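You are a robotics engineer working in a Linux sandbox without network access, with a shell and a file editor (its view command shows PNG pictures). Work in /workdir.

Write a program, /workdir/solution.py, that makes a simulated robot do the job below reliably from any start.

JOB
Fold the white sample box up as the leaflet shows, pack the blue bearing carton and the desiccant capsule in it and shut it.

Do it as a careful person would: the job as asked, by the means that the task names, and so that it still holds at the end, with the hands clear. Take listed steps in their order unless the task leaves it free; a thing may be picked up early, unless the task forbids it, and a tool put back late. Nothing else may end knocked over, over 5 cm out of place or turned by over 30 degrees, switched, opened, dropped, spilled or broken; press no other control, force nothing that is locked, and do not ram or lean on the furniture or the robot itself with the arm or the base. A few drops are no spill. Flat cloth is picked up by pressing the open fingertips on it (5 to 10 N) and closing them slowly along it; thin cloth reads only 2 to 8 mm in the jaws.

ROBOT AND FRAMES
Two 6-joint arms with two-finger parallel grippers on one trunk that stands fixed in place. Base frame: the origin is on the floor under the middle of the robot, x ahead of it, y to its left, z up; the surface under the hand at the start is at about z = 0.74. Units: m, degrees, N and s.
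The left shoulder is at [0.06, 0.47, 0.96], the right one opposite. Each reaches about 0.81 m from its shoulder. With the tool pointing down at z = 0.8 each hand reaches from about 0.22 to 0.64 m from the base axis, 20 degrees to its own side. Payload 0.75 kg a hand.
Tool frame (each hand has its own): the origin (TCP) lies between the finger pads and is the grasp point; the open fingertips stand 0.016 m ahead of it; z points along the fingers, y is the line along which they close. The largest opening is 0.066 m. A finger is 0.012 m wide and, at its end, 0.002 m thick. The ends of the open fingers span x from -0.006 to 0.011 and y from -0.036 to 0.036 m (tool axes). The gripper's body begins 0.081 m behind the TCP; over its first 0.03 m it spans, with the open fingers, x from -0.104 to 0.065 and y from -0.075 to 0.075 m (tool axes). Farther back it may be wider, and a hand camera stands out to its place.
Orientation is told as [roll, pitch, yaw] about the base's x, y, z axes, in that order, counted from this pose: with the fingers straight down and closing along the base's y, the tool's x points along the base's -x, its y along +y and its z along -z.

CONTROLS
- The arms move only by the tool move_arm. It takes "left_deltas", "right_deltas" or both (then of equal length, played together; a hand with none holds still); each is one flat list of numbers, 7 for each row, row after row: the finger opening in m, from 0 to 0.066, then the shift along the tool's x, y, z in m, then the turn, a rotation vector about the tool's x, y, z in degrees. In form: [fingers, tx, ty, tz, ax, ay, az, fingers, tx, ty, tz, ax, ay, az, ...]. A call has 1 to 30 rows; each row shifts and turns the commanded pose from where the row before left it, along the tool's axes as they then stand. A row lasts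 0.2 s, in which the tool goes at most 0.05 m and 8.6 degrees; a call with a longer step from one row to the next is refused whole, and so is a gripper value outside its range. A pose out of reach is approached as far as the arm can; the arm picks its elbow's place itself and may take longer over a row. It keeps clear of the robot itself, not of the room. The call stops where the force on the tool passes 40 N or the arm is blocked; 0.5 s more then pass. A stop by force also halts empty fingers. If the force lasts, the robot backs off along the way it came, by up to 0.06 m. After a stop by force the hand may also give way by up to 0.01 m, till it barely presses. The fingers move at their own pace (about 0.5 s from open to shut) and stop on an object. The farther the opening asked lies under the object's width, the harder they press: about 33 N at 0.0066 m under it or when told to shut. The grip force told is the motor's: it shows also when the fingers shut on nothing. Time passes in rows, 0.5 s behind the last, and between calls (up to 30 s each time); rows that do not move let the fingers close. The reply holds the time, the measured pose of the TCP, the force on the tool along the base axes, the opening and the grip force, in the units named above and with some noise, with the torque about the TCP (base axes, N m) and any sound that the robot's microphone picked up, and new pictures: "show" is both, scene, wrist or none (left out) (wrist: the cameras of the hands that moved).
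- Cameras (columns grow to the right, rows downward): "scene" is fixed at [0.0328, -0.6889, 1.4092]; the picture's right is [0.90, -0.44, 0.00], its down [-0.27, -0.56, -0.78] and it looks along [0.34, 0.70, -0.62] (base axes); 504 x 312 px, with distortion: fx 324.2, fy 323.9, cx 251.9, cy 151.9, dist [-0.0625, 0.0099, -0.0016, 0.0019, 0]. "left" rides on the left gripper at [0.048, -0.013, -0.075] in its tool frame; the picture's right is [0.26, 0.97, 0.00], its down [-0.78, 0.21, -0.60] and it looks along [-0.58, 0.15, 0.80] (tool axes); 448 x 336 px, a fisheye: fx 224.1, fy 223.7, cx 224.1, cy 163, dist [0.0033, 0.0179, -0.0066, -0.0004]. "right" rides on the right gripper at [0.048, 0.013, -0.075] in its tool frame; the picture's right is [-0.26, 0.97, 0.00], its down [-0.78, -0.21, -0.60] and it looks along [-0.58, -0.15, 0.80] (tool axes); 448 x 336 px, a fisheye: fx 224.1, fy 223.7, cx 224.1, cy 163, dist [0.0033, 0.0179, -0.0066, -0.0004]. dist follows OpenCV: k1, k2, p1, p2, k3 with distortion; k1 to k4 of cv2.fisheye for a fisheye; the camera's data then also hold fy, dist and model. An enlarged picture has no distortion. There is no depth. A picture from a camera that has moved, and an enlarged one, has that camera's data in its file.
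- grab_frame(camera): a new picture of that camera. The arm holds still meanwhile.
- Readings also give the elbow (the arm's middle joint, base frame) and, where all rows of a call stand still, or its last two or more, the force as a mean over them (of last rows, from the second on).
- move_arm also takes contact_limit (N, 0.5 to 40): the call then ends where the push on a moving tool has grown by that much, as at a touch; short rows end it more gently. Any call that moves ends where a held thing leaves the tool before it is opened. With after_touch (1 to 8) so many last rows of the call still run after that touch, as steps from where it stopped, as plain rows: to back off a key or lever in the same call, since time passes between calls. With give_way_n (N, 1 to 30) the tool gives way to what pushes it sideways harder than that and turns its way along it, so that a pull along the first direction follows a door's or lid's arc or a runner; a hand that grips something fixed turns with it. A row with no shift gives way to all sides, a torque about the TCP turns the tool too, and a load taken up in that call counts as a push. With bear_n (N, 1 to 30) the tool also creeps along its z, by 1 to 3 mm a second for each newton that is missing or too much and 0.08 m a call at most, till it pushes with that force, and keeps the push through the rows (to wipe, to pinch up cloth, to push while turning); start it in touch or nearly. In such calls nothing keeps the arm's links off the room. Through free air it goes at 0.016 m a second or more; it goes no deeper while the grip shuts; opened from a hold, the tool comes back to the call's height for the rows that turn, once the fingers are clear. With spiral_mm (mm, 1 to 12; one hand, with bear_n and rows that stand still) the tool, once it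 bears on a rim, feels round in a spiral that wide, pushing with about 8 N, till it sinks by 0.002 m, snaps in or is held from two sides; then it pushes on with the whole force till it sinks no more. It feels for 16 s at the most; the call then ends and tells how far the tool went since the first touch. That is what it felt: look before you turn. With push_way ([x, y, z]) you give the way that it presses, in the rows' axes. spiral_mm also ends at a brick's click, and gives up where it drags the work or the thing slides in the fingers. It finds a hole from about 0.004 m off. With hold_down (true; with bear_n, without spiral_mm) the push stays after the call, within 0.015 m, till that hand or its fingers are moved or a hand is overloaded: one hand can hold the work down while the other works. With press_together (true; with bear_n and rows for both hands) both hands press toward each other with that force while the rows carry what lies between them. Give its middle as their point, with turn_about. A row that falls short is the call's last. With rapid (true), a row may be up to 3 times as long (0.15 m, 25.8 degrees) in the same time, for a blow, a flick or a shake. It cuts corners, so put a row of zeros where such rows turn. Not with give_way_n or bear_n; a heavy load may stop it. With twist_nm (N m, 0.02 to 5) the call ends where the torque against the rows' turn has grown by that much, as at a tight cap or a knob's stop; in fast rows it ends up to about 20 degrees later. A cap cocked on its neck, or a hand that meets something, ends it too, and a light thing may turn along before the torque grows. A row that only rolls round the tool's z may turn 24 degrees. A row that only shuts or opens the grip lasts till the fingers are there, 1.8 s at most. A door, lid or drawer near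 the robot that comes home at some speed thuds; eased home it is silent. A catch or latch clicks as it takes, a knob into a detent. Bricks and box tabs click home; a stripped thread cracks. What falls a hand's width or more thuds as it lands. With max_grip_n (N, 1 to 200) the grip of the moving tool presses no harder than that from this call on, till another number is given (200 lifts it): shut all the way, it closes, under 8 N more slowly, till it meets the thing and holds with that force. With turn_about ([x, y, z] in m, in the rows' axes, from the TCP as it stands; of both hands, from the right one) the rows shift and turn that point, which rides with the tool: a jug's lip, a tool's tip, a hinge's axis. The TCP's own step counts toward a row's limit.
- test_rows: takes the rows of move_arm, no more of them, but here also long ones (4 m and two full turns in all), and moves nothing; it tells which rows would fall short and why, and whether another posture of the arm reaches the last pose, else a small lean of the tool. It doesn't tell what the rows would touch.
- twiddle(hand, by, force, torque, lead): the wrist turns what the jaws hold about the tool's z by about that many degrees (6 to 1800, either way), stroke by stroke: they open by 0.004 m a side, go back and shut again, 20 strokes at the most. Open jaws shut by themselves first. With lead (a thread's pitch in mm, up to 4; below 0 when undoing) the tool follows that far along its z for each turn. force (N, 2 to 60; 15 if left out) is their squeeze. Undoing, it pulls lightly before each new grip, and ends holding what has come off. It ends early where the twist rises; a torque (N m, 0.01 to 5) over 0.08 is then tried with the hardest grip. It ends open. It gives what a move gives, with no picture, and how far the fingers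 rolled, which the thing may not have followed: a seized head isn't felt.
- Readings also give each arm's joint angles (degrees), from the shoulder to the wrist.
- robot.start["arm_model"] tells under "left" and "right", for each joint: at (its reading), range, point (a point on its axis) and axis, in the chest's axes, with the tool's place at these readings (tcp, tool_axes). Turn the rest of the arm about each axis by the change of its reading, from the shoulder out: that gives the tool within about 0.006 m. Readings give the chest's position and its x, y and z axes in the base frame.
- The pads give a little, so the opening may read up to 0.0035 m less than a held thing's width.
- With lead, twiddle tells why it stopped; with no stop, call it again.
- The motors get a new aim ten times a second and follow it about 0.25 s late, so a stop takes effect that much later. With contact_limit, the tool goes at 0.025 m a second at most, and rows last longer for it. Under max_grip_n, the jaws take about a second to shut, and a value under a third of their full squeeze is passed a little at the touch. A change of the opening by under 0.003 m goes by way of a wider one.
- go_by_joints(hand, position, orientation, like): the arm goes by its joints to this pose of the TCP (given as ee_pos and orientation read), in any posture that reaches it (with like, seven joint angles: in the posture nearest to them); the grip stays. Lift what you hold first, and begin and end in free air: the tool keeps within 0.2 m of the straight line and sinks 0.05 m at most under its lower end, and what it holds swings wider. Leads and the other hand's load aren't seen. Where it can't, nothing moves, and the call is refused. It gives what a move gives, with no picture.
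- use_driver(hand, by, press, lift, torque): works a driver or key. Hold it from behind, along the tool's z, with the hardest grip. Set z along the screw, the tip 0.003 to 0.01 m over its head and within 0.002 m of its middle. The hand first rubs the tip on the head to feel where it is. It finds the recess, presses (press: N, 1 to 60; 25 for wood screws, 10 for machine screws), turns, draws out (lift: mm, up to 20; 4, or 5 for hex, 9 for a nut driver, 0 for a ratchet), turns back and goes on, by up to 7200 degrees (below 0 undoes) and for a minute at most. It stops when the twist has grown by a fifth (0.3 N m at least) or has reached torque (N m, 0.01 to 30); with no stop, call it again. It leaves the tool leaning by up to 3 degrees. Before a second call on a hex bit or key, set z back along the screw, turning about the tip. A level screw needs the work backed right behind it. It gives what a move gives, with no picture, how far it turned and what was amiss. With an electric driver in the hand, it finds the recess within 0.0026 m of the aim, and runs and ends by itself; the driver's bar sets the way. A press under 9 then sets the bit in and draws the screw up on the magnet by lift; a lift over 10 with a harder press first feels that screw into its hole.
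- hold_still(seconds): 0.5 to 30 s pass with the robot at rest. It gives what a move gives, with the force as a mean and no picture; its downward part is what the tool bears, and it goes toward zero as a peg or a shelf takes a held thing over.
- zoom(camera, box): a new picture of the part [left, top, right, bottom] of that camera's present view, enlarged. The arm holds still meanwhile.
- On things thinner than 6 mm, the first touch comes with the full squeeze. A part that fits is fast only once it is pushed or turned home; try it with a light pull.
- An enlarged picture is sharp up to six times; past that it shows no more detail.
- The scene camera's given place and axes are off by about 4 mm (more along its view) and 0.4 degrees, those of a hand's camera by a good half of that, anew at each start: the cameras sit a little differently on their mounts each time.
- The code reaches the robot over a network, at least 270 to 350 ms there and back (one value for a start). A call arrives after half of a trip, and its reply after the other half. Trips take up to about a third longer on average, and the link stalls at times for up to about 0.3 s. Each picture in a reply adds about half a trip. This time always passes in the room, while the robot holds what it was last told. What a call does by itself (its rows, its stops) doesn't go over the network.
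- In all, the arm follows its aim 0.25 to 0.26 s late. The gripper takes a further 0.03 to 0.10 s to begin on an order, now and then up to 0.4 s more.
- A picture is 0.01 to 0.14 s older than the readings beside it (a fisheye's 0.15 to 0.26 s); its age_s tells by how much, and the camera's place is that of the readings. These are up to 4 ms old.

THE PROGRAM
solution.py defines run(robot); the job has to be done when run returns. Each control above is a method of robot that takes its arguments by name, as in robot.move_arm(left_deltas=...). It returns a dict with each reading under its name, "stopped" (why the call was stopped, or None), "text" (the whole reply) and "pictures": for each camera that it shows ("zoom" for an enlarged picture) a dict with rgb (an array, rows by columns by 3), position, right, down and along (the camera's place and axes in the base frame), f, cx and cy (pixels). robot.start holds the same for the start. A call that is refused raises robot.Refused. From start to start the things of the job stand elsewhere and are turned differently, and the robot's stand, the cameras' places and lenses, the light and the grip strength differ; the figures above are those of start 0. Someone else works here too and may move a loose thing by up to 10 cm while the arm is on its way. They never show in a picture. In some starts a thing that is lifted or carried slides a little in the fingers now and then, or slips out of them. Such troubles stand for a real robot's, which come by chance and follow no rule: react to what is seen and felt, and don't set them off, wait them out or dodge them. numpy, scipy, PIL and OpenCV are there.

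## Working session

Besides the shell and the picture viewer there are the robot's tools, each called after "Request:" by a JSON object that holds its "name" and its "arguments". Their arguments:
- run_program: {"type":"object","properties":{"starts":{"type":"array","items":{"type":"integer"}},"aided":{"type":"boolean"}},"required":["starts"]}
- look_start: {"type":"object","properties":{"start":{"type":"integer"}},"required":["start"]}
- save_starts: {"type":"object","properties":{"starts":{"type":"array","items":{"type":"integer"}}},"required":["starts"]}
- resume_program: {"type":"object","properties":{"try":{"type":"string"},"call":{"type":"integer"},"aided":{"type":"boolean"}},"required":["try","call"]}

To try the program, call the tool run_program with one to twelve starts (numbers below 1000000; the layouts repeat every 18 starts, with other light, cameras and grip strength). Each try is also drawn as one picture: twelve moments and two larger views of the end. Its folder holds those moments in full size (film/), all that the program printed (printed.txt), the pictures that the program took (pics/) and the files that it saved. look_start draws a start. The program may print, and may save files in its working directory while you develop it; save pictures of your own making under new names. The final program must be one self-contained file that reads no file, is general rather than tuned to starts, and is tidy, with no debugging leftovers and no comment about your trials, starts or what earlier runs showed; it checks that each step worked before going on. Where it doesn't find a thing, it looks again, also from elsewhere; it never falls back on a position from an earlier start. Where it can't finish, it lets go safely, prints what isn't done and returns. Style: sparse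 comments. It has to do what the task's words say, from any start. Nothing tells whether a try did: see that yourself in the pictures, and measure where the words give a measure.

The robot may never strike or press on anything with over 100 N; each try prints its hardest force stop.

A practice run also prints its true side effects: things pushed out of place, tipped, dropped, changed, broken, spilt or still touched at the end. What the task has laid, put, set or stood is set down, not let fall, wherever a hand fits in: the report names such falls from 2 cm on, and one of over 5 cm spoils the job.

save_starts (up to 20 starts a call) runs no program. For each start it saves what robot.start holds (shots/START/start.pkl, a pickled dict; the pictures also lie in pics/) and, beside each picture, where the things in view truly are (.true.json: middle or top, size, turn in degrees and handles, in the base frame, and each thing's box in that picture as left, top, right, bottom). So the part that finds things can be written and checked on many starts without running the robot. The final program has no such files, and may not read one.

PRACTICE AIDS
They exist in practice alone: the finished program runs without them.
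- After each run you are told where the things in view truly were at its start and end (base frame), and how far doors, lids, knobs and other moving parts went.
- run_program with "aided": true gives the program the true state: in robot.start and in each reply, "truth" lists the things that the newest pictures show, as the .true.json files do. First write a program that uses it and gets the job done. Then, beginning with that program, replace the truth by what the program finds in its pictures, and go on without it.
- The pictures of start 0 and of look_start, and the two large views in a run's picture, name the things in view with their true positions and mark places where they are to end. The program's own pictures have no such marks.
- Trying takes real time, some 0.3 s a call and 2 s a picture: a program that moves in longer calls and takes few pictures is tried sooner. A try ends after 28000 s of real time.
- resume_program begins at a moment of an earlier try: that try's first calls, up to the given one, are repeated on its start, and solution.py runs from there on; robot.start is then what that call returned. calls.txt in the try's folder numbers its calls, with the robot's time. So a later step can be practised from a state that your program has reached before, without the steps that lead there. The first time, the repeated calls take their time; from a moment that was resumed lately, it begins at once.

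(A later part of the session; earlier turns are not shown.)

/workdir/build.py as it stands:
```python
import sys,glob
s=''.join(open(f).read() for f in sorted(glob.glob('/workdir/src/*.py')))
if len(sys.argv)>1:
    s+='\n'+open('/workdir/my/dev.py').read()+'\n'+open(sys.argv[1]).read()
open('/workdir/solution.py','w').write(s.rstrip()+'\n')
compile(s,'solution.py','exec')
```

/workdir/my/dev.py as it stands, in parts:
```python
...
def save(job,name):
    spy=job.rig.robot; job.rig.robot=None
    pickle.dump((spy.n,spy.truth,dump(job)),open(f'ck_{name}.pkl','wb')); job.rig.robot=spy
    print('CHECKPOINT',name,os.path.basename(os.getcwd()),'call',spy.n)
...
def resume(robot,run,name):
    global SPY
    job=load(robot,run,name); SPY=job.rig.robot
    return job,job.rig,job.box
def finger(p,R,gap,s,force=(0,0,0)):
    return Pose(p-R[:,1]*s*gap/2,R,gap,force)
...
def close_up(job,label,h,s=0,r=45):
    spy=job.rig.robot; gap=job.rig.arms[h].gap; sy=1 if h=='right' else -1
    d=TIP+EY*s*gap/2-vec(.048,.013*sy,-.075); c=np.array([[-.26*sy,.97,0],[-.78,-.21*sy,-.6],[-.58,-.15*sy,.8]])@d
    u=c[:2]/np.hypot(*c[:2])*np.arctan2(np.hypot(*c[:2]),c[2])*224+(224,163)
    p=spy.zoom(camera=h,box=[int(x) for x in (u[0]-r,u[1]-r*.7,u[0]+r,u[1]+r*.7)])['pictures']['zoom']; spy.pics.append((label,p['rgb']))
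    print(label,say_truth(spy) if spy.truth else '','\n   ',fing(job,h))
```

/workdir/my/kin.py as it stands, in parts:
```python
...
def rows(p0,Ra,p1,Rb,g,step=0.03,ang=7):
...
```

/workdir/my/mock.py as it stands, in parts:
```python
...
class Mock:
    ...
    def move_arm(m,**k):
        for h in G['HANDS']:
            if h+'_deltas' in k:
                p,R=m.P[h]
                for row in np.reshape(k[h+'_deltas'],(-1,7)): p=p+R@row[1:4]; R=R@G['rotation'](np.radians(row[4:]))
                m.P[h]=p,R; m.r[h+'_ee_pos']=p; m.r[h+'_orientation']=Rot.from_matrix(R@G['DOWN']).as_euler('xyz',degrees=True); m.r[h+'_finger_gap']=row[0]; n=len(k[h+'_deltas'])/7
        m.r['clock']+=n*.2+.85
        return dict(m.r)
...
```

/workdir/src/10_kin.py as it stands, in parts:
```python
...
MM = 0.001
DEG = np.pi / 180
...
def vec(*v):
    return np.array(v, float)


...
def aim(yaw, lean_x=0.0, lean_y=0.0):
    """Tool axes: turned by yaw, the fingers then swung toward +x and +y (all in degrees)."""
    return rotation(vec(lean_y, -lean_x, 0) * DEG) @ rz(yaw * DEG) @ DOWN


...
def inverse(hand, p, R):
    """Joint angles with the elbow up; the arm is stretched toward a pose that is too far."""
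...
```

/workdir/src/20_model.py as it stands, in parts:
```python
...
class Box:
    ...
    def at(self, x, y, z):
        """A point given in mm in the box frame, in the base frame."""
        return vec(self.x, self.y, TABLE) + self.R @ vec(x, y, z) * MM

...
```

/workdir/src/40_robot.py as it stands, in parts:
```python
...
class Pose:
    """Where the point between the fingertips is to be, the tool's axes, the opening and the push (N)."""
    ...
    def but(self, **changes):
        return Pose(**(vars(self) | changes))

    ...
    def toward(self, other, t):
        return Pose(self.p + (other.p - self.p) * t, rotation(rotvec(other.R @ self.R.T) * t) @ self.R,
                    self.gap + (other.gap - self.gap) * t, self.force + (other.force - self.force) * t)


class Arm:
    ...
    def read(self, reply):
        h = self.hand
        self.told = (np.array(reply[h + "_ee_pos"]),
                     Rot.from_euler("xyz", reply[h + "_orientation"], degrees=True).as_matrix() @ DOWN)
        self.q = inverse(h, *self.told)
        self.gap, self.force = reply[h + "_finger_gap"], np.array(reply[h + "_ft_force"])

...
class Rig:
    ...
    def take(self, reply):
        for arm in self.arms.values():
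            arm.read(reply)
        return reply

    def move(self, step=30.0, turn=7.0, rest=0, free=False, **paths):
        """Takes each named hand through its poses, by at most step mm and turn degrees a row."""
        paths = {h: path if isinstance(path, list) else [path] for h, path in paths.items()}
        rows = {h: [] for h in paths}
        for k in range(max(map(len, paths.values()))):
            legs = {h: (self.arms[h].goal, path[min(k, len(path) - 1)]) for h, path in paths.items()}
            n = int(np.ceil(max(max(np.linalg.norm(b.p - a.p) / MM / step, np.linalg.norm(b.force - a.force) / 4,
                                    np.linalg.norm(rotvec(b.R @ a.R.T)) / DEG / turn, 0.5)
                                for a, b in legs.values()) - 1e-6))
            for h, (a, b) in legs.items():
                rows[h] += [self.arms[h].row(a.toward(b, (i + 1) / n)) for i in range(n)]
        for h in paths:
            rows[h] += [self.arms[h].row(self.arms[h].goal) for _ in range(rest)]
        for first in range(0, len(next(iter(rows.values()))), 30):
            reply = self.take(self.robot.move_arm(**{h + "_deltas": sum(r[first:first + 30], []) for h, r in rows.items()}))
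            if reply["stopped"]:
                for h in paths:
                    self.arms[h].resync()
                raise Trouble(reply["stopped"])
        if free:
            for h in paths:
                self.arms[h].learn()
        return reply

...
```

Request:
{"name": "resume_program", "arguments": {"try": "011_start10", "call": 31, "aided": true}}

```text
start 10: the program ran to its end; ended at 80 s after 17 calls; force stops 0; side effects: sample box is still touched; picture: runs/014_start10/film.png
truly, at the start (base frame, m): white sample box middle [0.42, -0.074, 0.741], turned -180.0 degrees; blue bearing carton middle [0.415, 0.257, 0.75], turned 99.0 degrees; white sample box inside top [0.42, -0.075, 0.743], turned -180.0 degrees; desiccant capsule middle [0.535, 0.115, 0.75], turned -140.0 degrees; white sample box right side middle [0.318, -0.074, 0.741], turned to -0.0 degrees (shut 90.0, open 0.0); white sample box inner wall middle [0.419, 0.088, 0.741], turned to 0.0 degrees (shut 90.0, open 0.0); white sample box right back ear middle [0.319, -0.18, 0.741], turned to 0.0 degrees (shut 90.0, open 0.0); white sample box wall top middle [0.419, 0.061, 0.741], turned to -0.0 degrees (shut 90.0, open 0.0); white sample box back wall middle [0.42, -0.18, 0.741], turned to -0.0 degrees (shut 90.0, open 0.0); white sample box front wall middle [0.419, 0.033, 0.741], turned to -0.0 degrees (shut 90.0, open 0.0); white sample box right front ear middle [0.318, 0.033, 0.741], turned to -0.0 degrees (shut 90.0, open 0.0); white sample box right lid wing middle [0.33, -0.285, 0.741], turned to 0.0 degrees (shut 90.0, open 0.0); white sample box left front ear middle [0.52, 0.034, 0.741], turned to -0.0 degrees (shut 90.0, open 0.0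); white sample box lid middle [0.421, -0.281, 0.741], turned to 0.0 degrees (shut 90.0, open 0.0); white sample box left side middle [0.521, -0.073, 0.741], turned to -0.0 degrees (shut 90.0, open 0.0); white sample box left back ear middle [0.521, -0.179, 0.741], turned to 0.0 degrees (shut 90.0, open 0.0)
truly, at the end (base frame, m): white sample box middle [0.42, -0.073, 0.741], turned -180.0 degrees; blue bearing carton middle [0.415, 0.257, 0.75], turned 99.0 degrees; white sample box inside top [0.42, -0.075, 0.743], turned -180.0 degrees; desiccant capsule middle [0.535, 0.115, 0.75], turned -140.0 degrees; white sample box right side middle [0.319, -0.074, 0.741], turned to 0.0 degrees (shut 90.0, open 0.0); white sample box front wall middle [0.419, 0.033, 0.741], turned to 0.0 degrees (shut 90.0, open 0.0); white sample box wall top middle [0.419, 0.061, 0.742], turned to -0.0 degrees (shut 90.0, open 0.0); white sample box right back ear middle [0.32, -0.18, 0.742], turned to 0.1 degrees (shut 90.0, open 0.0); white sample box left side middle [0.521, -0.072, 0.741], turned to 0.0 degrees (shut 90.0, open 0.0); white sample box left front ear middle [0.52, 0.035, 0.742], turned to 0.0 degrees (shut 90.0, open 0.0); white sample box right front ear middle [0.318, 0.034, 0.742], turned to 0.0 degrees (shut 90.0, open 0.0); white sample box inner wall middle [0.419, 0.089, 0.742], turned to -0.0 degrees (shut 90.0, open 0.0); white sample box back wall middle [0.421, -0.179, 0.741], turned to 0.0 degrees (shut 90.0, open 0.0); white sample box left back ear middle [0.522, -0.178, 0.742], turned to 0.0 degrees (shut 90.0, open 0.0); white sample box right lid wing middle [0.331, -0.284, 0.742], turned to 0.0 degrees (shut 90.0, open 0.0); white sample box lid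 middle [0.422, -0.28, 0.742], turned to -0.0 degrees (shut 90.0, open 0.0)
truly, parts that move: white sample box right side turns from 90 (shut) to 0 (open) degrees: -0 at the start, -0 to 9.3 on the way, 0 at the end; white sample box inner wall turns from 90 (shut) to 0 (open) degrees: 0 at the start, 0 to 0 on the way, -0 at the end; white sample box right back ear turns from 90 (shut) to 0 (open) degrees: 0 at the start, 0 to 0.1 on the way, 0.1 at the end; white sample box wall top turns from 90 (shut) to 0 (open) degrees: -0 at the start, -0 to -0 on the way, -0 at the end; white sample box back wall turns from 90 (shut) to 0 (open) degrees: -0 at the start, -0 to -0 on the way, 0 at the end; white sample box front wall turns from 90 (shut) to 0 (open) degrees: -0 at the start, -0 to -0 on the way, 0 at the end; white sample box right front ear turns from 90 (shut) to 0 (open) degrees: -0 at the start, -0 to -0 on the way, 0 at the end; white sample box right lid wing turns from 90 (shut) to 0 (open) degrees: 0 at the start, 0 to 0 on the way, 0 at the end
push [34|60s] box 0.420 -0.073 z0.741 0.5 tilt0  
    r+[-122.6  -10.4    0. ] -[-61.7 -10.2   8.9] lean[8.2 7.5] g61.5 F[-12.  -6.   8.]
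a8 [36|62s] box 0.420 -0.073 z0.741 0.5 tilt0 near=4 
    r+[-122.7  -10.4    2.7] -[-61.8 -10.4  11.7] lean[8.3 7.1] g61.5 F[ -8.   1. -11.]
a16 [38|65s] box 0.420 -0.073 z0.741 0.5 tilt0 near=9 
    r+[-122.3  -10.1    7.4] -[-61.5 -10.   16.3] lean[8.3 7.1] g61.4 F[ -6.   1. -12.]
a24 [40|67s] box 0.420 -0.073 z0.741 0.5 tilt0  
    r+[-102.2  -18.6   19.1] -[-42.3 -20.   28.6] lean[9.2 7.3] g60.7 F[-1. -1. -9.]
a32 [42|70s] box 0.420 -0.073 z0.741 0.5 tilt0  
    r+[-101.8  -17.    24.4] -[-41.9 -18.3  34. ] lean[9.2 7.5] g60.7 F[ 0.  2. -7.]
a40 [44|72s] box 0.420 -0.073 z0.741 0.5 tilt0  
    r+[-102.8  -14.9   29.1] -[-42.8 -15.7  38.2] lean[8.7 7.6] g60.7 F[-1. -1. -9.]
CHECKPOINT a40 014_start10 call 44
in [46|76s] box 0.420 -0.073 z0.741 0.5 tilt0  
    r+[-78.9 -12.1  24.1] -[-18.8 -12.7  33. ] lean[8.4 7.9] g60.7 F[ -8. -10.   2.]
back [48|79s] box 0.420 -0.073 z0.741 0.5 tilt0  
    r+[-117.3  -10.8   17.5] -[-57.2 -11.6  25.6] lean[7.8 7.4] g60.7 F[ 8. 12. -7.]
CHECKPOINT lift 014_start10 call 48
```

View /workdir/my/sheet.png

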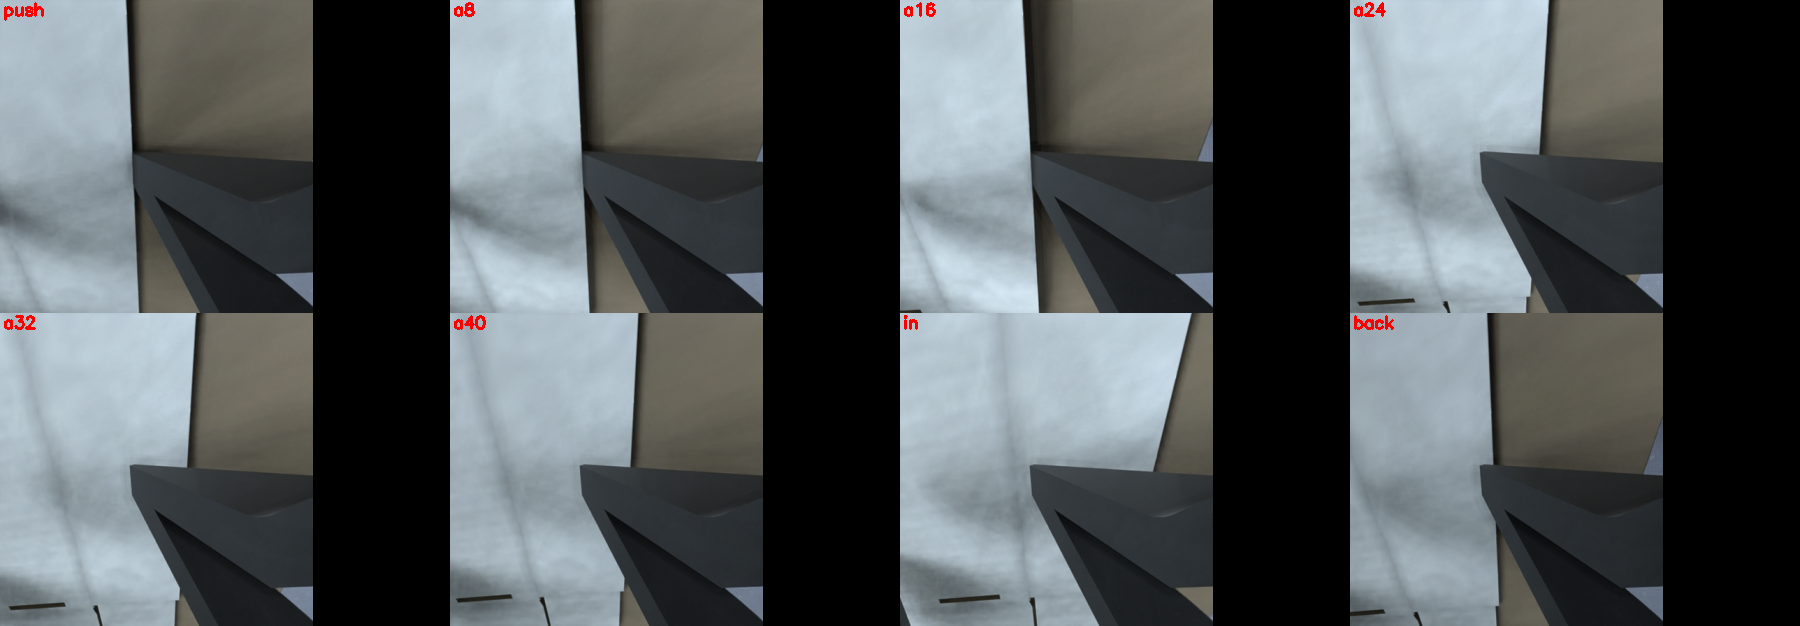

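```bash
cd /workdir; cat > my/e2.py <<'EOF'
def experiment(robot):
    job,rig,box=resume(robot,'011','down')
    R=box.R@aim(90,6,3)
    f=lambda x,z,F=(0,0,0),g=0.06,R=R:finger(box.at(x+2.7,-10,z),R,g,1,box.R@vec(*F))
    def say(l): close_up(job,l,'right',1,r=90)
    rig.move(left=rig.left.goal.but(force=[0,0,-28]))
    rig.move(step=2,rest=1,right=[f(-130,0,(0,0,-2)),f(-125,0,(5,0,-2)),f(-125,0,(9,0,-2))]); say('push')
    r=48.5
    def arc(a,F): return f(-76.5-r*np.cos(a*DEG),r*np.sin(a*DEG),(F*np.cos(a*DEG),0,-F*np.sin(a*DEG)+2))
    for a,F in ((6,9),(12,9),(18,9),(26,9),(34,8),(42,7)):
        rig.move(step=1.5,right=[arc(a,F)]); say(f'a{a}')
    save(job,'a40')
    rig.move(step=2,right=[arc(42,0),f(-135,20)]); say('back')
    save(job,'lift')
EOF
python3 build.py my/e2.py
```

```text
(no output)
```

Request:
{"name": "resume_program", "arguments": {"try": "011_start10", "call": 31, "aided": true}}

```text
start 10: the program ran to its end; ended at 63 s after 4 calls; force stops 1, the hardest at 45 N; side effects: none; picture: runs/015_start10/film.png
truly, at the start (base frame, m): white sample box middle [0.42, -0.074, 0.741], turned -180.0 degrees; blue bearing carton middle [0.415, 0.257, 0.75], turned 99.0 degrees; white sample box inside top [0.42, -0.075, 0.743], turned -180.0 degrees; desiccant capsule middle [0.535, 0.115, 0.75], turned -140.0 degrees; white sample box right side middle [0.318, -0.074, 0.741], turned to -0.0 degrees (shut 90.0, open 0.0); white sample box inner wall middle [0.419, 0.088, 0.741], turned to 0.0 degrees (shut 90.0, open 0.0); white sample box right back ear middle [0.319, -0.18, 0.741], turned to 0.0 degrees (shut 90.0, open 0.0); white sample box wall top middle [0.419, 0.061, 0.741], turned to -0.0 degrees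 (shut 90.0, open 0.0); white sample box back wall middle [0.42, -0.18, 0.741], turned to -0.0 degrees (shut 90.0, open 0.0); white sample box front wall middle [0.419, 0.033, 0.741], turned to -0.0 degrees (shut 90.0, open 0.0); white sample box right front ear middle [0.318, 0.033, 0.741], turned to -0.0 degrees (shut 90.0, open 0.0); white sample box right lid wing middle [0.33, -0.285, 0.741], turned to 0.0 degrees (shut 90.0, open 0.0); white sample box left front ear middle [0.52, 0.034, 0.741], turned to -0.0 degrees (shut 90.0, open 0.0); white sample box lid middle [0.421, -0.281, 0.741], turned to 0.0 degrees (shut 90.0, open 0.0); white sample box left side middle [0.521, -0.073, 0.741], turned to -0.0 degrees (shut 90.0, open 0.0); white sample box left back ear middle [0.521, -0.179, 0.741], turned to 0.0 degrees (shut 90.0, open 0.0)
truly, at the end (base frame, m): white sample box middle [0.424, -0.068, 0.741], turned -177.0 degrees; blue bearing carton middle [0.415, 0.257, 0.75], turned 99.0 degrees; white sample box inside top [0.424, -0.07, 0.743], turned -177.0 degrees; desiccant capsule middle [0.535, 0.115, 0.75], turned -140.0 degrees; white sample box right side middle [0.323, -0.073, 0.742], turned to 0.3 degrees (shut 90.0, open 0.0); white sample box front wall middle [0.419, 0.038, 0.742], turned to 0.1 degrees (shut 90.0, open 0.0); white sample box right back ear middle [0.328, -0.178, 0.742], turned to 0.2 degrees (shut 90.0, open 0.0); white sample box left side middle [0.525, -0.064, 0.742], turned to 0.1 degrees (shut 90.0, open 0.0); white sample box wall top middle [0.418, 0.066, 0.742], turned to -0.0 degrees (shut 90.0, open 0.0); white sample box right front ear middle [0.318, 0.035, 0.742], turned to 0.0 degrees (shut 90.0, open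 0.0); white sample box left front ear middle [0.52, 0.043, 0.742], turned to 0.0 degrees (shut 90.0, open 0.0); white sample box inner wall middle [0.417, 0.093, 0.742], turned to -0.0 degrees (shut 90.0, open 0.0); white sample box back wall middle [0.429, -0.174, 0.742], turned to 0.1 degrees (shut 90.0, open 0.0); white sample box left back ear middle [0.529, -0.17, 0.742], turned to 0.4 degrees (shut 90.0, open 0.0); white sample box right lid wing middle [0.342, -0.283, 0.742], turned to 0.0 degrees (shut 90.0, open 0.0); white sample box lid middle [0.433, -0.275, 0.742], turned to -0.2 degrees (shut 90.0, open 0.0)
truly, parts that move: white sample box right side turns from 90 (shut) to 0 (open) degrees: -0 at the start, -0 to 0.3 on the way, 0.3 at the end; white sample box inner wall turns from 90 (shut) to 0 (open) degrees: 0 at the start, 0 to 0 on the way, -0 at the end; white sample box right back ear turns from 90 (shut) to 0 (open) degrees: 0 at the start, 0 to 0.2 on the way, 0.2 at the end; white sample box wall top turns from 90 (shut) to 0 (open) degrees: -0 at the start, -0 to -0 on the way, -0 at the end; white sample box back wall turns from 90 (shut) to 0 (open) degrees: -0 at the start, -0 to 0.1 on the way, 0.1 at the end; white sample box front wall turns from 90 (shut) to 0 (open) degrees: -0 at the start, -0 to 0.1 on the way, 0.1 at the end; white sample box right front ear turns from 90 (shut) to 0 (open) degrees: -0 at the start, -0 to -0 on the way, 0 at the end; white sample box right lid wing turns from 90 (shut) to 0 (open) degrees: 0 at the start, 0 to 0 on the way, 0 at the end
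push [34|61s] box 0.421 -0.073 z0.741 0.6 tilt0  
    r+[-121.3  -10.4   -0.9] -[-58.9  -9.1   7.4] lean[7.5 2.2] g63.0 F[-24. -10.  10.]
Traceback (most recent call last):
  File "solution.py", line 635, in run
    try: experiment(robot)
         ~~~~~~~~~~^^^^^^^
  File "solution.py", line 665, in experiment
    rig.move(step=1.5,right=[arc(a,F)]); say(f'a{a}')
    ~~~~~~~~^^^^^^^^^^^^^^^^^^^^^^^^^^^
  File "solution.py", line 540, in move
    raise Trouble(reply["stopped"])
<run_path>.Trouble: stopped in row 3 (left hand): the force on the tool passed its limit at 45 N (the readings are from after the stop); the commanded pose is now the measured one
```

```bash
cd /workdir; cat > my/e2.py <<'EOF'
def experiment(robot):
    job,rig,box=resume(robot,'011','down')
    def f(x,z,lean,g,s,F=(0,0,0)): return finger(box.at(x+2.7,-10,z),box.R@aim(90,lean,2),g*MM,s,box.R@vec(*F))
    def say(l): close_up(job,l,'right',0,r=130)
    rig.move(step=2,rest=1,right=[f(-131,0,6,62,1,(0,0,-1)),f(-125,0,6,62,1,(3.5,0,-1))]); say('push')
    rig.move(step=2,rest=1,right=[f(-125,0,2.6,62,1,(1,0,-3)),f(-63,2.8,2,62,-1,(0,0,-14))]); say('level')
    rig.move(left=[rig.left.goal.but(force=[0,0,0]),Pose(box.at(0,60,60),rig.left.goal.R,0),Pose(box.at(0,230,150),aim(0),0)])
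    save(job,'pinch')
    for lean,g in ((0,59),(-6,58),(-14,57),(-22,56),(-32,54.5),(-42,53)):
        rig.move(step=2,turn=2,right=f(-63,2.8,lean,g,-1,(0,0,-16))); say(f'l{lean}')
    save(job,'rock')
    rig.move(step=2,rest=3,right=finger(box.at(-60,-10,2.8),rig.right.goal.R,.066,-1,[0,0,-10])); say('open')
EOF
python3 build.py my/e2.py; python3 my/mock.py 10 | tail -3
```

```text
CHECKPOINT rock mock call 48
open [50|20s] box 0.420 -0.074 z0.741 0.0 tilt0  
    r+[-104.4  -21.2   28.8] -[-53.1 -22.1 -12.7] lean[-39.   -1.1] g66.0 F[-0. -0. -0.]
```

Request:
{"name": "resume_program", "arguments": {"try": "011_start10", "call": 31, "aided": true}}

```text
start 10: the program ran to its end; ended at 78 s after 16 calls; force stops 1, the hardest at 40 N; side effects: sample box is still touched; picture: runs/016_start10/film.png
truly, at the start (base frame, m): white sample box middle [0.42, -0.074, 0.741], turned -180.0 degrees; blue bearing carton middle [0.415, 0.257, 0.75], turned 99.0 degrees; white sample box inside top [0.42, -0.075, 0.743], turned -180.0 degrees; desiccant capsule middle [0.535, 0.115, 0.75], turned -140.0 degrees; white sample box right side middle [0.318, -0.074, 0.741], turned to -0.0 degrees (shut 90.0, open 0.0); white sample box inner wall middle [0.419, 0.088, 0.741], turned to 0.0 degrees (shut 90.0, open 0.0); white sample box right back ear middle [0.319, -0.18, 0.741], turned to 0.0 degrees (shut 90.0, open 0.0); white sample box wall top middle [0.419, 0.061, 0.741], turned to -0.0 degrees (shut 90.0, open 0.0); white sample box back wall middle [0.42, -0.18, 0.741], turned to -0.0 degrees (shut 90.0, open 0.0); white sample box front wall middle [0.419, 0.033, 0.741], turned to -0.0 degrees (shut 90.0, open 0.0); white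 sample box right front ear middle [0.318, 0.033, 0.741], turned to -0.0 degrees (shut 90.0, open 0.0); white sample box right lid wing middle [0.33, -0.285, 0.741], turned to 0.0 degrees (shut 90.0, open 0.0); white sample box left front ear middle [0.52, 0.034, 0.741], turned to -0.0 degrees (shut 90.0, open 0.0); white sample box lid middle [0.421, -0.281, 0.741], turned to 0.0 degrees (shut 90.0, open 0.0); white sample box left side middle [0.521, -0.073, 0.741], turned to -0.0 degrees (shut 90.0, open 0.0); white sample box left back ear middle [0.521, -0.179, 0.741], turned to 0.0 degrees (shut 90.0, open 0.0)
truly, at the end (base frame, m): white sample box middle [0.421, -0.073, 0.741], turned -180.0 degrees; blue bearing carton middle [0.415, 0.257, 0.75], turned 99.0 degrees; white sample box inside top [0.421, -0.074, 0.743], turned -180.0 degrees; desiccant capsule middle [0.535, 0.115, 0.75], turned -140.0 degrees; white sample box right side middle [0.32, -0.073, 0.742], turned to 2.3 degrees (shut 90.0, open 0.0); white sample box right back ear middle [0.32, -0.179, 0.742], turned to 0.1 degrees (shut 90.0, open 0.0); white sample box right front ear middle [0.319, 0.034, 0.742], turned to 0.0 degrees (shut 90.0, open 0.0); white sample box back wall middle [0.421, -0.179, 0.741], turned to 0.0 degrees (shut 90.0, open 0.0); white sample box front wall middle [0.42, 0.034, 0.742], turned to 0.0 degrees (shut 90.0, open 0.0); white sample box wall top middle [0.42, 0.062, 0.742], turned to -0.0 degrees (shut 90.0, open 0.0); white sample box inner wall middle [0.42, 0.089, 0.742], turned to -0.0 degrees (shut 90.0, open 0.0); white sample box left side middle [0.522, -0.072, 0.742], turned to 0.0 degrees (shut 90.0, open 0.0); white sample box right lid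 wing middle [0.331, -0.284, 0.741], turned to 0.0 degrees (shut 90.0, open 0.0); white sample box left back ear middle [0.522, -0.178, 0.742], turned to 0.1 degrees (shut 90.0, open 0.0); white sample box left front ear middle [0.521, 0.035, 0.742], turned to 0.0 degrees (shut 90.0, open 0.0); white sample box lid middle [0.422, -0.28, 0.742], turned to -0.0 degrees (shut 90.0, open 0.0)
truly, parts that move: white sample box right side turns from 90 (shut) to 0 (open) degrees: -0 at the start, -0 to 10.1 on the way, 2.3 at the end; white sample box inner wall turns from 90 (shut) to 0 (open) degrees: 0 at the start, 0 to 0 on the way, -0 at the end; white sample box right back ear turns from 90 (shut) to 0 (open) degrees: 0 at the start, 0 to 0.1 on the way, 0.1 at the end; white sample box wall top turns from 90 (shut) to 0 (open) degrees: -0 at the start, -0 to -0 on the way, -0 at the end; white sample box back wall turns from 90 (shut) to 0 (open) degrees: -0 at the start, -0 to 0.2 on the way, 0 at the end; white sample box front wall turns from 90 (shut) to 0 (open) degrees: -0 at the start, -0 to -0 on the way, 0 at the end; white sample box right front ear turns from 90 (shut) to 0 (open) degrees: -0 at the start, -0 to -0 on the way, 0 at the end; white sample box right lid wing turns from 90 (shut) to 0 (open) degrees: 0 at the start, 0 to 0 on the way, 0 at the end
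push [33|59s] box 0.420 -0.074 z0.741 0.5 tilt0  
    r+[-122.9  -10.6   -1.1] -[-60.6  -9.8   6. ] lean[6.4 1.6] g62.7 F[-13. -10.   6.]
level [35|61s] box 0.420 -0.074 z0.741 0.5 tilt0  
    r+[-122.6  -11.2   -0.8] -[-60.8 -10.8   1.4] lean[2.  1.5] g61.8 F[-3. -4. 20.]
CHECKPOINT pinch 016_start10 call 36
l0 [38|66s] box 0.420 -0.073 z0.741 0.5 tilt0 near=3 
    r+[-122.5  -10.8    1.6] -[-61.  -10.5   1.4] lean[-0.3  1.2] g61.5 F[ -8. -10.  25.]
l-6 [40|68s] box 0.420 -0.073 z0.741 0.5 tilt0 near=10 
    r+[-122.1  -10.8    7.6] -[-61.  -10.4   1.6] lean[-5.6  0.9] g61.4 F[-10. -11.  23.]
l-14 [42|71s] box 0.420 -0.073 z0.741 0.5 tilt0 near=2 
    r+[-116.   -11.1   13.8] -[-61.4 -10.5   1.7] lean[-12.5   0.3] g55.9 F[-10. -10.  25.]
l-22 [44|74s] box 0.420 -0.073 z0.741 0.5 tilt0 near=2 
    r+[-115.4  -10.7   21.8] -[-61.3  -9.9   2.1] lean[-20.   -0.8] g57.6 F[-8. -4. 30.]
l-32 [46|76s] box 0.420 -0.073 z0.741 0.5 tilt0 near=2 
    r+[-107.1  -10.9   27.4] -[-61.2 -10.1   2.5] lean[-28.5  -1.5] g52.2 F[-17. -13.  30.]
Traceback (most recent call last):
  File "solution.py", line 635, in run
    try: experiment(robot)
         ~~~~~~~~~~^^^^^^^
  File "solution.py", line 664, in experiment
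    rig.move(step=2,turn=2,right=f(-63,2.8,lean,g,-1,(0,0,-16))); say(f'l{lean}')
    ~~~~~~~~^^^^^^^^^^^^^^^^^^^^^^^^^^^^^^^^^^^^^^^^^^^^^^^^^^^^
  File "solution.py", line 540, in move
    raise Trouble(reply["stopped"])
<run_path>.Trouble: stopped in row 3 (right hand): the force on the tool passed its limit at 40 N (the readings are from after the stop); the commanded pose is now the measured one
```

```bash
cd /workdir; python3 - <<'EOF'
s=open('src/40_robot.py').read()
s=s.replace("""                    self.gap + (other.gap - self.gap) * t, self.force""","""                    other.gap, self.force""")
s=s.replace("def move(self, step=30.0, turn=7.0, rest=0, free=False, **paths):","def move(self, step=30.0, turn=7.0, rest=0, free=False, grip=None, **paths):")
s=s.replace("""            reply = self.take(self.robot.move_arm(**{h + "_deltas": sum(r[first:first + 30], []) for h, r in rows.items()}))
""","""            call = {h + "_deltas": sum(r[first:first + 30], []) for h, r in rows.items()}
            reply = self.take(self.robot.move_arm(**call, **({"max_grip_n": grip} if grip else {})))
""")
open('src/40_robot.py','w').write(s)
EOF
cat > my/e2.py <<'EOF'
def experiment(robot):
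    job,rig,box=resume(robot,'016','pinch')
    def f(x,z,lean,g,s,F=(0,0,0)): return finger(box.at(x+2.7,-10,z),box.R@aim(90,lean,2),g*MM,s,box.R@vec(*F))
    def say(l): close_up(job,l,'right',0,r=130); print('    grip',rig.robot.last.get('right_gripper_force'))
    rig.move(grip=8,rest=2,right=f(-63.7,2.8,2,61.5,-1,(0,0,-12)).but(gap=0)); say('squeeze')
    for lean,g in ((-6,61.3),(-14,61),(-22,60.5),(-32,59.5),(-42,58.5)):
        rig.move(step=2,turn=2,right=f(-63.7,2.8,lean,g,-1,(0,0,-12)).but(gap=0)); say(f'l{lean}')
    save(job,'rock')
    rig.move(step=2,rest=3,right=finger(box.at(-60,-10,2.8),rig.right.goal.R,.066,-1,[0,0,-6])); say('open')
EOF
python3 build.py my/e2.py
```

```text
(no output)
```

Request:
{"name": "resume_program", "arguments": {"try": "016_start10", "call": 36, "aided": true}}

```text
start 10: the program ran to its end; ended at 81 s after 14 calls; force stops 0; side effects: sample box is still touched; picture: runs/017_start10/film.png
truly, at the start (base frame, m): white sample box middle [0.42, -0.074, 0.741], turned -180.0 degrees; blue bearing carton middle [0.415, 0.257, 0.75], turned 99.0 degrees; white sample box inside top [0.42, -0.075, 0.743], turned -180.0 degrees; desiccant capsule middle [0.535, 0.115, 0.75], turned -140.0 degrees; white sample box right side middle [0.318, -0.074, 0.741], turned to -0.0 degrees (shut 90.0, open 0.0); white sample box inner wall middle [0.419, 0.088, 0.741], turned to 0.0 degrees (shut 90.0, open 0.0); white sample box right back ear middle [0.319, -0.18, 0.741], turned to 0.0 degrees (shut 90.0, open 0.0); white sample box wall top middle [0.419, 0.061, 0.741], turned to -0.0 degrees (shut 90.0, open 0.0); white sample box back wall middle [0.42, -0.18, 0.741], turned to -0.0 degrees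 (shut 90.0, open 0.0); white sample box front wall middle [0.419, 0.033, 0.741], turned to -0.0 degrees (shut 90.0, open 0.0); white sample box right front ear middle [0.318, 0.033, 0.741], turned to -0.0 degrees (shut 90.0, open 0.0); white sample box right lid wing middle [0.33, -0.285, 0.741], turned to 0.0 degrees (shut 90.0, open 0.0); white sample box left front ear middle [0.52, 0.034, 0.741], turned to -0.0 degrees (shut 90.0, open 0.0); white sample box lid middle [0.421, -0.281, 0.741], turned to 0.0 degrees (shut 90.0, open 0.0); white sample box left side middle [0.521, -0.073, 0.741], turned to -0.0 degrees (shut 90.0, open 0.0); white sample box left back ear middle [0.521, -0.179, 0.741], turned to 0.0 degrees (shut 90.0, open 0.0)
truly, at the end (base frame, m): white sample box middle [0.424, -0.073, 0.741], turned -180.0 degrees; blue bearing carton middle [0.415, 0.257, 0.75], turned 99.0 degrees; white sample box inside top [0.424, -0.075, 0.743], turned -180.0 degrees; desiccant capsule middle [0.535, 0.115, 0.75], turned -140.0 degrees; white sample box right side middle [0.323, -0.074, 0.743], turned to 3.9 degrees (shut 90.0, open 0.0); white sample box right back ear middle [0.323, -0.179, 0.743], turned to 0.0 degrees (shut 90.0, open 0.0); white sample box right front ear middle [0.322, 0.034, 0.743], turned to -0.1 degrees (shut 90.0, open 0.0); white sample box back wall middle [0.424, -0.18, 0.742], turned to 0.1 degrees (shut 90.0, open 0.0); white sample box front wall middle [0.423, 0.033, 0.742], turned to 0.9 degrees (shut 90.0, open 0.0); white sample box wall top middle [0.423, 0.061, 0.742], turned to -0.1 degrees (shut 90.0, open 0.0); white sample box inner wall middle [0.423, 0.088, 0.743], turned to -0.0 degrees (shut 90.0, open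 0.0); white sample box left side middle [0.525, -0.073, 0.742], turned to 0.0 degrees (shut 90.0, open 0.0); white sample box right lid wing middle [0.333, -0.284, 0.742], turned to 0.1 degrees (shut 90.0, open 0.0); white sample box left back ear middle [0.525, -0.179, 0.742], turned to 0.7 degrees (shut 90.0, open 0.0); white sample box lid middle [0.424, -0.281, 0.742], turned to -0.1 degrees (shut 90.0, open 0.0); white sample box left lid wing middle [0.515, -0.284, 0.742], turned to -0.0 degrees (shut 90.0, open 0.0)
truly, parts that move: white sample box right side turns from 90 (shut) to 0 (open) degrees: -0 at the start, -0 to 19.3 on the way, 3.9 at the end; white sample box inner wall turns from 90 (shut) to 0 (open) degrees: 0 at the start, 0 to 0 on the way, -0 at the end; white sample box right back ear turns from 90 (shut) to 0 (open) degrees: 0 at the start, 0 to 0.1 on the way, 0 at the end; white sample box wall top turns from 90 (shut) to 0 (open) degrees: -0 at the start, -0.1 to -0 on the way, -0.1 at the end; white sample box back wall turns from 90 (shut) to 0 (open) degrees: -0 at the start, -0 to 0.1 on the way, 0.1 at the end; white sample box front wall turns from 90 (shut) to 0 (open) degrees: -0 at the start, -0 to 0.9 on the way, 0.9 at the end; white sample box right front ear turns from 90 (shut) to 0 (open) degrees: -0 at the start, -0.1 to -0 on the way, -0.1 at the end; white sample box right lid wing turns from 90 (shut) to 0 (open) degrees: 0 at the start, 0 to 0.1 on the way, 0.1 at the end
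squeeze [38|66s] box 0.420 -0.074 z0.741 0.5 tilt0  
    r+[-122.6  -10.8   -0.5] -[-61.1 -10.5   1.5] lean[1.8 1.5] g61.5 F[-5. -8. 17.]
    grip None
l-6 [40|68s] box 0.420 -0.073 z0.741 0.5 tilt0 near=10 
    r+[-122.3  -10.8    7.3] -[-61.1 -10.4   1.6] lean[-5.3  1.4] g61.5 F[-8. -8. 19.]
    grip None
l-14 [42|71s] box 0.420 -0.073 z0.741 0.5 tilt0 near=19 
    r+[-120.5  -10.6   15.4] -[-61.1 -10.2   1.8] lean[-12.9   0.9] g60.9 F[-10.  -9.  21.]
    grip None
l-22 [44|73s] box 0.417 -0.075 z0.742 0.6 tilt0 near=4 
    r+[-100.8  -11.9   16. ] -[-62.7 -10.9   2.3] lean[-19.8   0.7] g40.5 F[-5. -4. 15.]
    grip None
l-32 [46|75s] box 0.404 -0.080 z0.741 1.1 tilt0 near=4 
    r+[-79.6 -19.8   2.3] -[-79.3 -19.8   2.2] lean[-29.6  -1.2] g0.3 F[-11.  -9.   8.]
    grip None
l-42 [48|78s] box 0.404 -0.080 z0.741 1.1 tilt0 near=4 
    r+[-79.5 -19.9   2.8] -[-79.3 -19.9   2.6] lean[-39.   -2.1] g0.3 F[-17. -13.  12.]
    grip None
CHECKPOINT rock 017_start10 call 48
open [50|80s] box 0.424 -0.073 z0.741 0.0 tilt0 near=4 
    r+[-108.7  -11.1   44.4] -[-60.4 -11.6   2.8] lean[-40.7  -0.1] g63.7 F[11. 10. 10.]
    grip None
```

```bash
cd /workdir; cat > my/e2.py <<'EOF'
def experiment(robot):
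    job,rig,box=resume(robot,'016','pinch')
    def f(x,z,lean,g,s,F=(0,0,0)): return finger(box.at(x+2.7,-10,z),box.R@aim(90,lean,2),g*MM,s,box.R@vec(*F))
    def say(l): close_up(job,l,'right',0,r=130); print('    ',((inverse('right',*rig.right.commanded)-rig.right.q)/DEG).round(1))
    rig.move(grip=16,rest=2,right=f(-63.7,2.8,2,61.5,-1,(0,0,-13)).but(gap=0)); say('squeeze')
    for lean,g in ((-14,61),(-22,60.5),(-32,59.5),(-42,58.5)):
        rig.move(step=2,turn=2,right=f(-63.7,2.8,lean,g,-1,(0,0,-12)).but(gap=0)); say(f'l{lean}')
        if rig.right.gap<0.04: return
    save(job,'rock')
    rig.move(step=2,rest=3,right=finger(box.at(-60,-10,2.8),rig.right.goal.R,.066,-1,[0,0,-6])); say('open')
EOF
python3 build.py my/e2.py
```

```text
(no output)
```

Request:
{"name": "resume_program", "arguments": {"try": "016_start10", "call": 36, "aided": true}}

```text
start 10: the program ran to its end; ended at 73 s after 6 calls; force stops 0; side effects: sample box is still touched; picture: runs/018_start10/film.png
truly, at the start (base frame, m): white sample box middle [0.42, -0.074, 0.741], turned -180.0 degrees; blue bearing carton middle [0.415, 0.257, 0.75], turned 99.0 degrees; white sample box inside top [0.42, -0.075, 0.743], turned -180.0 degrees; desiccant capsule middle [0.535, 0.115, 0.75], turned -140.0 degrees; white sample box right side middle [0.318, -0.074, 0.741], turned to -0.0 degrees (shut 90.0, open 0.0); white sample box inner wall middle [0.419, 0.088, 0.741], turned to 0.0 degrees (shut 90.0, open 0.0); white sample box right back ear middle [0.319, -0.18, 0.741], turned to 0.0 degrees (shut 90.0, open 0.0); white sample box wall top middle [0.419, 0.061, 0.741], turned to -0.0 degrees (shut 90.0, open 0.0); white sample box back wall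 middle [0.42, -0.18, 0.741], turned to -0.0 degrees (shut 90.0, open 0.0); white sample box front wall middle [0.419, 0.033, 0.741], turned to -0.0 degrees (shut 90.0, open 0.0); white sample box right front ear middle [0.318, 0.033, 0.741], turned to -0.0 degrees (shut 90.0, open 0.0); white sample box right lid wing middle [0.33, -0.285, 0.741], turned to 0.0 degrees (shut 90.0, open 0.0); white sample box left front ear middle [0.52, 0.034, 0.741], turned to -0.0 degrees (shut 90.0, open 0.0); white sample box lid middle [0.421, -0.281, 0.741], turned to 0.0 degrees (shut 90.0, open 0.0); white sample box left side middle [0.521, -0.073, 0.741], turned to -0.0 degrees (shut 90.0, open 0.0); white sample box left back ear middle [0.521, -0.179, 0.741], turned to 0.0 degrees (shut 90.0, open 0.0)
truly, at the end (base frame, m): white sample box middle [0.402, -0.081, 0.741], turned -179.0 degrees; blue bearing carton middle [0.415, 0.257, 0.75], turned 99.0 degrees; white sample box inside top [0.403, -0.082, 0.743], turned -179.0 degrees; desiccant capsule middle [0.535, 0.115, 0.75], turned -140.0 degrees; white sample box right side middle [0.301, -0.083, 0.743], turned to 3.4 degrees (shut 90.0, open 0.0); white sample box right back ear middle [0.304, -0.189, 0.743], turned to 0.1 degrees (shut 90.0, open 0.0); white sample box back wall middle [0.405, -0.187, 0.741], turned to 0.1 degrees (shut 90.0, open 0.0); white sample box right front ear middle [0.299, 0.024, 0.743], turned to 0.0 degrees (shut 90.0, open 0.0); white sample box front wall middle [0.4, 0.026, 0.742], turned to -0.0 degrees (shut 90.0, open 0.0); white sample box wall top middle [0.399, 0.054, 0.742], turned to -0.0 degrees (shut 90.0, open 0.0); white sample box left side middle [0.504, -0.078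, 0.742], turned to 0.0 degrees (shut 90.0, open 0.0); white sample box inner wall middle [0.398, 0.081, 0.742], turned to -0.0 degrees (shut 90.0, open 0.0); white sample box left back ear middle [0.506, -0.184, 0.742], turned to 0.1 degrees (shut 90.0, open 0.0); white sample box left front ear middle [0.501, 0.03, 0.742], turned to 0.0 degrees (shut 90.0, open 0.0); white sample box right lid wing middle [0.317, -0.293, 0.742], turned to 0.1 degrees (shut 90.0, open 0.0); white sample box lid middle [0.408, -0.288, 0.742], turned to -0.0 degrees (shut 90.0, open 0.0)
truly, parts that move: white sample box right side turns from 90 (shut) to 0 (open) degrees: -0 at the start, -0 to 19.2 on the way, 3.4 at the end; white sample box inner wall turns from 90 (shut) to 0 (open) degrees: 0 at the start, 0 to 0 on the way, -0 at the end; white sample box right back ear turns from 90 (shut) to 0 (open) degrees: 0 at the start, 0 to 0.1 on the way, 0.1 at the end; white sample box wall top turns from 90 (shut) to 0 (open) degrees: -0 at the start, -0 to -0 on the way, -0 at the end; white sample box back wall turns from 90 (shut) to 0 (open) degrees: -0 at the start, -0 to 0.1 on the way, 0.1 at the end; white sample box front wall turns from 90 (shut) to 0 (open) degrees: -0 at the start, -0 to -0 on the way, -0 at the end; white sample box right front ear turns from 90 (shut) to 0 (open) degrees: -0 at the start, -0 to -0 on the way, 0 at the end; white sample box right lid wing turns from 90 (shut) to 0 (open) degrees: 0 at the start, 0 to 0.1 on the way, 0.1 at the end
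squeeze [38|66s] box 0.420 -0.074 z0.741 0.5 tilt0  
    r+[-122.6  -10.8   -0.5] -[-61.1 -10.5   1.6] lean[1.9 1.5] g61.5 F[-3. -3. 18.]
     [ 0.1  1.9  0.9  0.6 -0.   0.3]
l-14 [40|70s] box 0.419 -0.074 z0.741 0.6 tilt0 near=3 
    r+[-120.   -10.5   15.3] -[-64.1  -9.7   2.1] lean[-13.3   0.8] g57.4 F[-11. -10.  21.]
     [-0.7  1.9  0.6 -0.4 -0.6 -0.5]
l-22 [42|72s] box 0.402 -0.081 z0.741 1.5 tilt0 near=3 
    r+[-82.6 -18.4   2.1] -[-82.6 -18.4   2.1] lean[-20.5  -0.1] g0.0 F[-2. -3.  9.]
     [ 0.1  1.   0.4 -0.2  0.   0. ]
```

```bash
cd /workdir; cat > my/e2.py <<'EOF'
def experiment(robot):
    job,rig,box=resume(robot,'016','pinch')
    def f(x,z,lean,g,s,F=(0,0,0)): return finger(box.at(x+2.7,-10,z),box.R@aim(90,lean,2),g*MM,s,box.R@vec(*F))
    def say(l): print(rig.robot.last.get('right_gripper_force'),end=' '); close_up(job,l,'right',1,r=35); print('    ',rig.robot.fresh['white sample box right side']['now'])
    rig.move(grip=12,rest=2,right=f(-63.7,2.8,2,61.5,-1,(0,0,-13)).but(gap=0)); say('squeeze')
    for lean,g,rest in ((-8,61.3,0),(-8,61.3,15),(-8,61.3,15),(-35,59,0)):
        rig.move(step=5,turn=5,rest=rest,right=f(-63.7,2.8,lean,g,-1,(0,0,-12)).but(gap=0)); say(f'l{lean}')
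        if rig.right.gap<0.04: return
    save(job,'rock')
    rig.move(step=2,rest=3,right=finger(box.at(-60,-10,2.8),rig.right.goal.R,.066,-1,[0,0,-6])); say('open')
EOF
python3 build.py my/e2.py
```

```text
(no output)
```

Request:
{"name": "resume_program", "arguments": {"try": "016_start10", "call": 36, "aided": true}}

```text
start 10: the program ran to its end; ended at 82 s after 10 calls; force stops 0; side effects: sample box is still touched; picture: runs/019_start10/film.png
truly, at the start (base frame, m): white sample box middle [0.42, -0.074, 0.741], turned -180.0 degrees; blue bearing carton middle [0.415, 0.257, 0.75], turned 99.0 degrees; white sample box inside top [0.42, -0.075, 0.743], turned -180.0 degrees; desiccant capsule middle [0.535, 0.115, 0.75], turned -140.0 degrees; white sample box right side middle [0.318, -0.074, 0.741], turned to -0.0 degrees (shut 90.0, open 0.0); white sample box inner wall middle [0.419, 0.088, 0.741], turned to 0.0 degrees (shut 90.0, open 0.0); white sample box right back ear middle [0.319, -0.18, 0.741], turned to 0.0 degrees (shut 90.0, open 0.0); white sample box wall top middle [0.419, 0.061, 0.741], turned to -0.0 degrees (shut 90.0, open 0.0); white sample box back wall middle [0.42, -0.18, 0.741], turned to -0.0 degrees (shut 90.0, open 0.0); white sample box front wall middle [0.419, 0.033, 0.741], turned to -0.0 degrees (shut 90.0, open 0.0); white sample box right front ear middle [0.318, 0.033, 0.741], turned to -0.0 degrees (shut 90.0, open 0.0); white sample box right lid wing middle [0.33, -0.285, 0.741], turned to 0.0 degrees (shut 90.0, open 0.0); white sample box left front ear middle [0.52, 0.034, 0.741], turned to -0.0 degrees (shut 90.0, open 0.0); white sample box lid middle [0.421,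 -0.281, 0.741], turned to 0.0 degrees (shut 90.0, open 0.0); white sample box left side middle [0.521, -0.073, 0.741], turned to -0.0 degrees (shut 90.0, open 0.0); white sample box left back ear middle [0.521, -0.179, 0.741], turned to 0.0 degrees (shut 90.0, open 0.0)
truly, at the end (base frame, m): white sample box middle [0.409, -0.08, 0.741], turned -179.0 degrees; blue bearing carton middle [0.415, 0.257, 0.75], turned 99.0 degrees; white sample box inside top [0.409, -0.082, 0.743], turned -179.0 degrees; desiccant capsule middle [0.535, 0.115, 0.75], turned -140.0 degrees; white sample box right side middle [0.308, -0.082, 0.743], turned to 2.4 degrees (shut 90.0, open 0.0); white sample box right back ear middle [0.311, -0.188, 0.743], turned to 0.1 degrees (shut 90.0, open 0.0); white sample box back wall middle [0.412, -0.186, 0.741], turned to 0.0 degrees (shut 90.0, open 0.0); white sample box right front ear middle [0.306, 0.025, 0.743], turned to 0.0 degrees (shut 90.0, open 0.0); white sample box front wall middle [0.407, 0.026, 0.742], turned to 0.0 degrees (shut 90.0, open 0.0); white sample box wall top middle [0.406, 0.054, 0.742], turned to -0.0 degrees (shut 90.0, open 0.0); white sample box left side middle [0.51, -0.078, 0.742], turned to 0.0 degrees (shut 90.0, open 0.0); white sample box inner wall middle [0.405, 0.082, 0.742], turned to -0.0 degrees (shut 90.0, open 0.0); white sample box left back ear middle [0.513, -0.183, 0.742], turned to 0.1 degrees (shut 90.0, open 0.0); white sample box right lid wing middle [0.323, -0.292, 0.742], turned to 0.0 degrees (shut 90.0, open 0.0); white sample box lid middle [0.414, -0.287, 0.742], turned to -0.0 degrees (shut 90.0, open 0.0); white sample box left lid wing middle [0.505, -0.288, 0.742],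 turned to -0.0 degrees (shut 90.0, open 0.0)
truly, parts that move: white sample box right side turns from 90 (shut) to 0 (open) degrees: -0 at the start, -0 to 12.8 on the way, 2.4 at the end; white sample box inner wall turns from 90 (shut) to 0 (open) degrees: 0 at the start, 0 to 0 on the way, -0 at the end; white sample box right back ear turns from 90 (shut) to 0 (open) degrees: 0 at the start, 0 to 0.1 on the way, 0.1 at the end; white sample box wall top turns from 90 (shut) to 0 (open) degrees: -0 at the start, -0 to -0 on the way, -0 at the end; white sample box back wall turns from 90 (shut) to 0 (open) degrees: -0 at the start, -0 to 0.1 on the way, 0 at the end; white sample box front wall turns from 90 (shut) to 0 (open) degrees: -0 at the start, -0 to 0.1 on the way, 0 at the end; white sample box right front ear turns from 90 (shut) to 0 (open) degrees: -0 at the start, -0 to -0 on the way, 0 at the end; white sample box right lid wing turns from 90 (shut) to 0 (open) degrees: 0 at the start, 0 to 0 on the way, 0 at the end
9.8 squeeze [38|66s] box 0.420 -0.074 z0.741 0.5 tilt0  
    r+[-122.6  -10.8   -0.5] -[-61.1 -10.5   1.6] lean[1.9 1.5] g61.6 F[-3. -3. 18.]
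     0.7
9.9 l-8 [40|69s] box 0.420 -0.073 z0.741 0.5 tilt0 near=12 
    r+[-121.6  -10.7    9.6] -[-61.2 -10.3   1.7] lean[-7.5  1. ] g60.9 F[ -9. -10.  20.]
     12.5
9.3 l-8 [42|73s] box 0.420 -0.073 z0.741 0.5 tilt0 near=13 
    r+[-121.5  -10.6    9.8] -[-61.2 -10.2   1.7] lean[-7.7  0.9] g60.9 F[-3. -2. 20.]
     12.7
9.8 l-8 [44|78s] box 0.420 -0.073 z0.741 0.5 tilt0 near=13 
    r+[-121.3  -10.4    9.9] -[-61.1 -10.    1.7] lean[-7.8  1.2] g60.7 F[ 1.  3. 19.]
     12.8
0.1 l-35 [46|81s] box 0.410 -0.080 z0.742 1.1 tilt0 near=2 
    r+[-82.2 -17.    9.8] -[-70.7 -16.9   2.6] lean[-32.1  -0.6] g13.6 F[-6. -3. 10.]
     2.4
```

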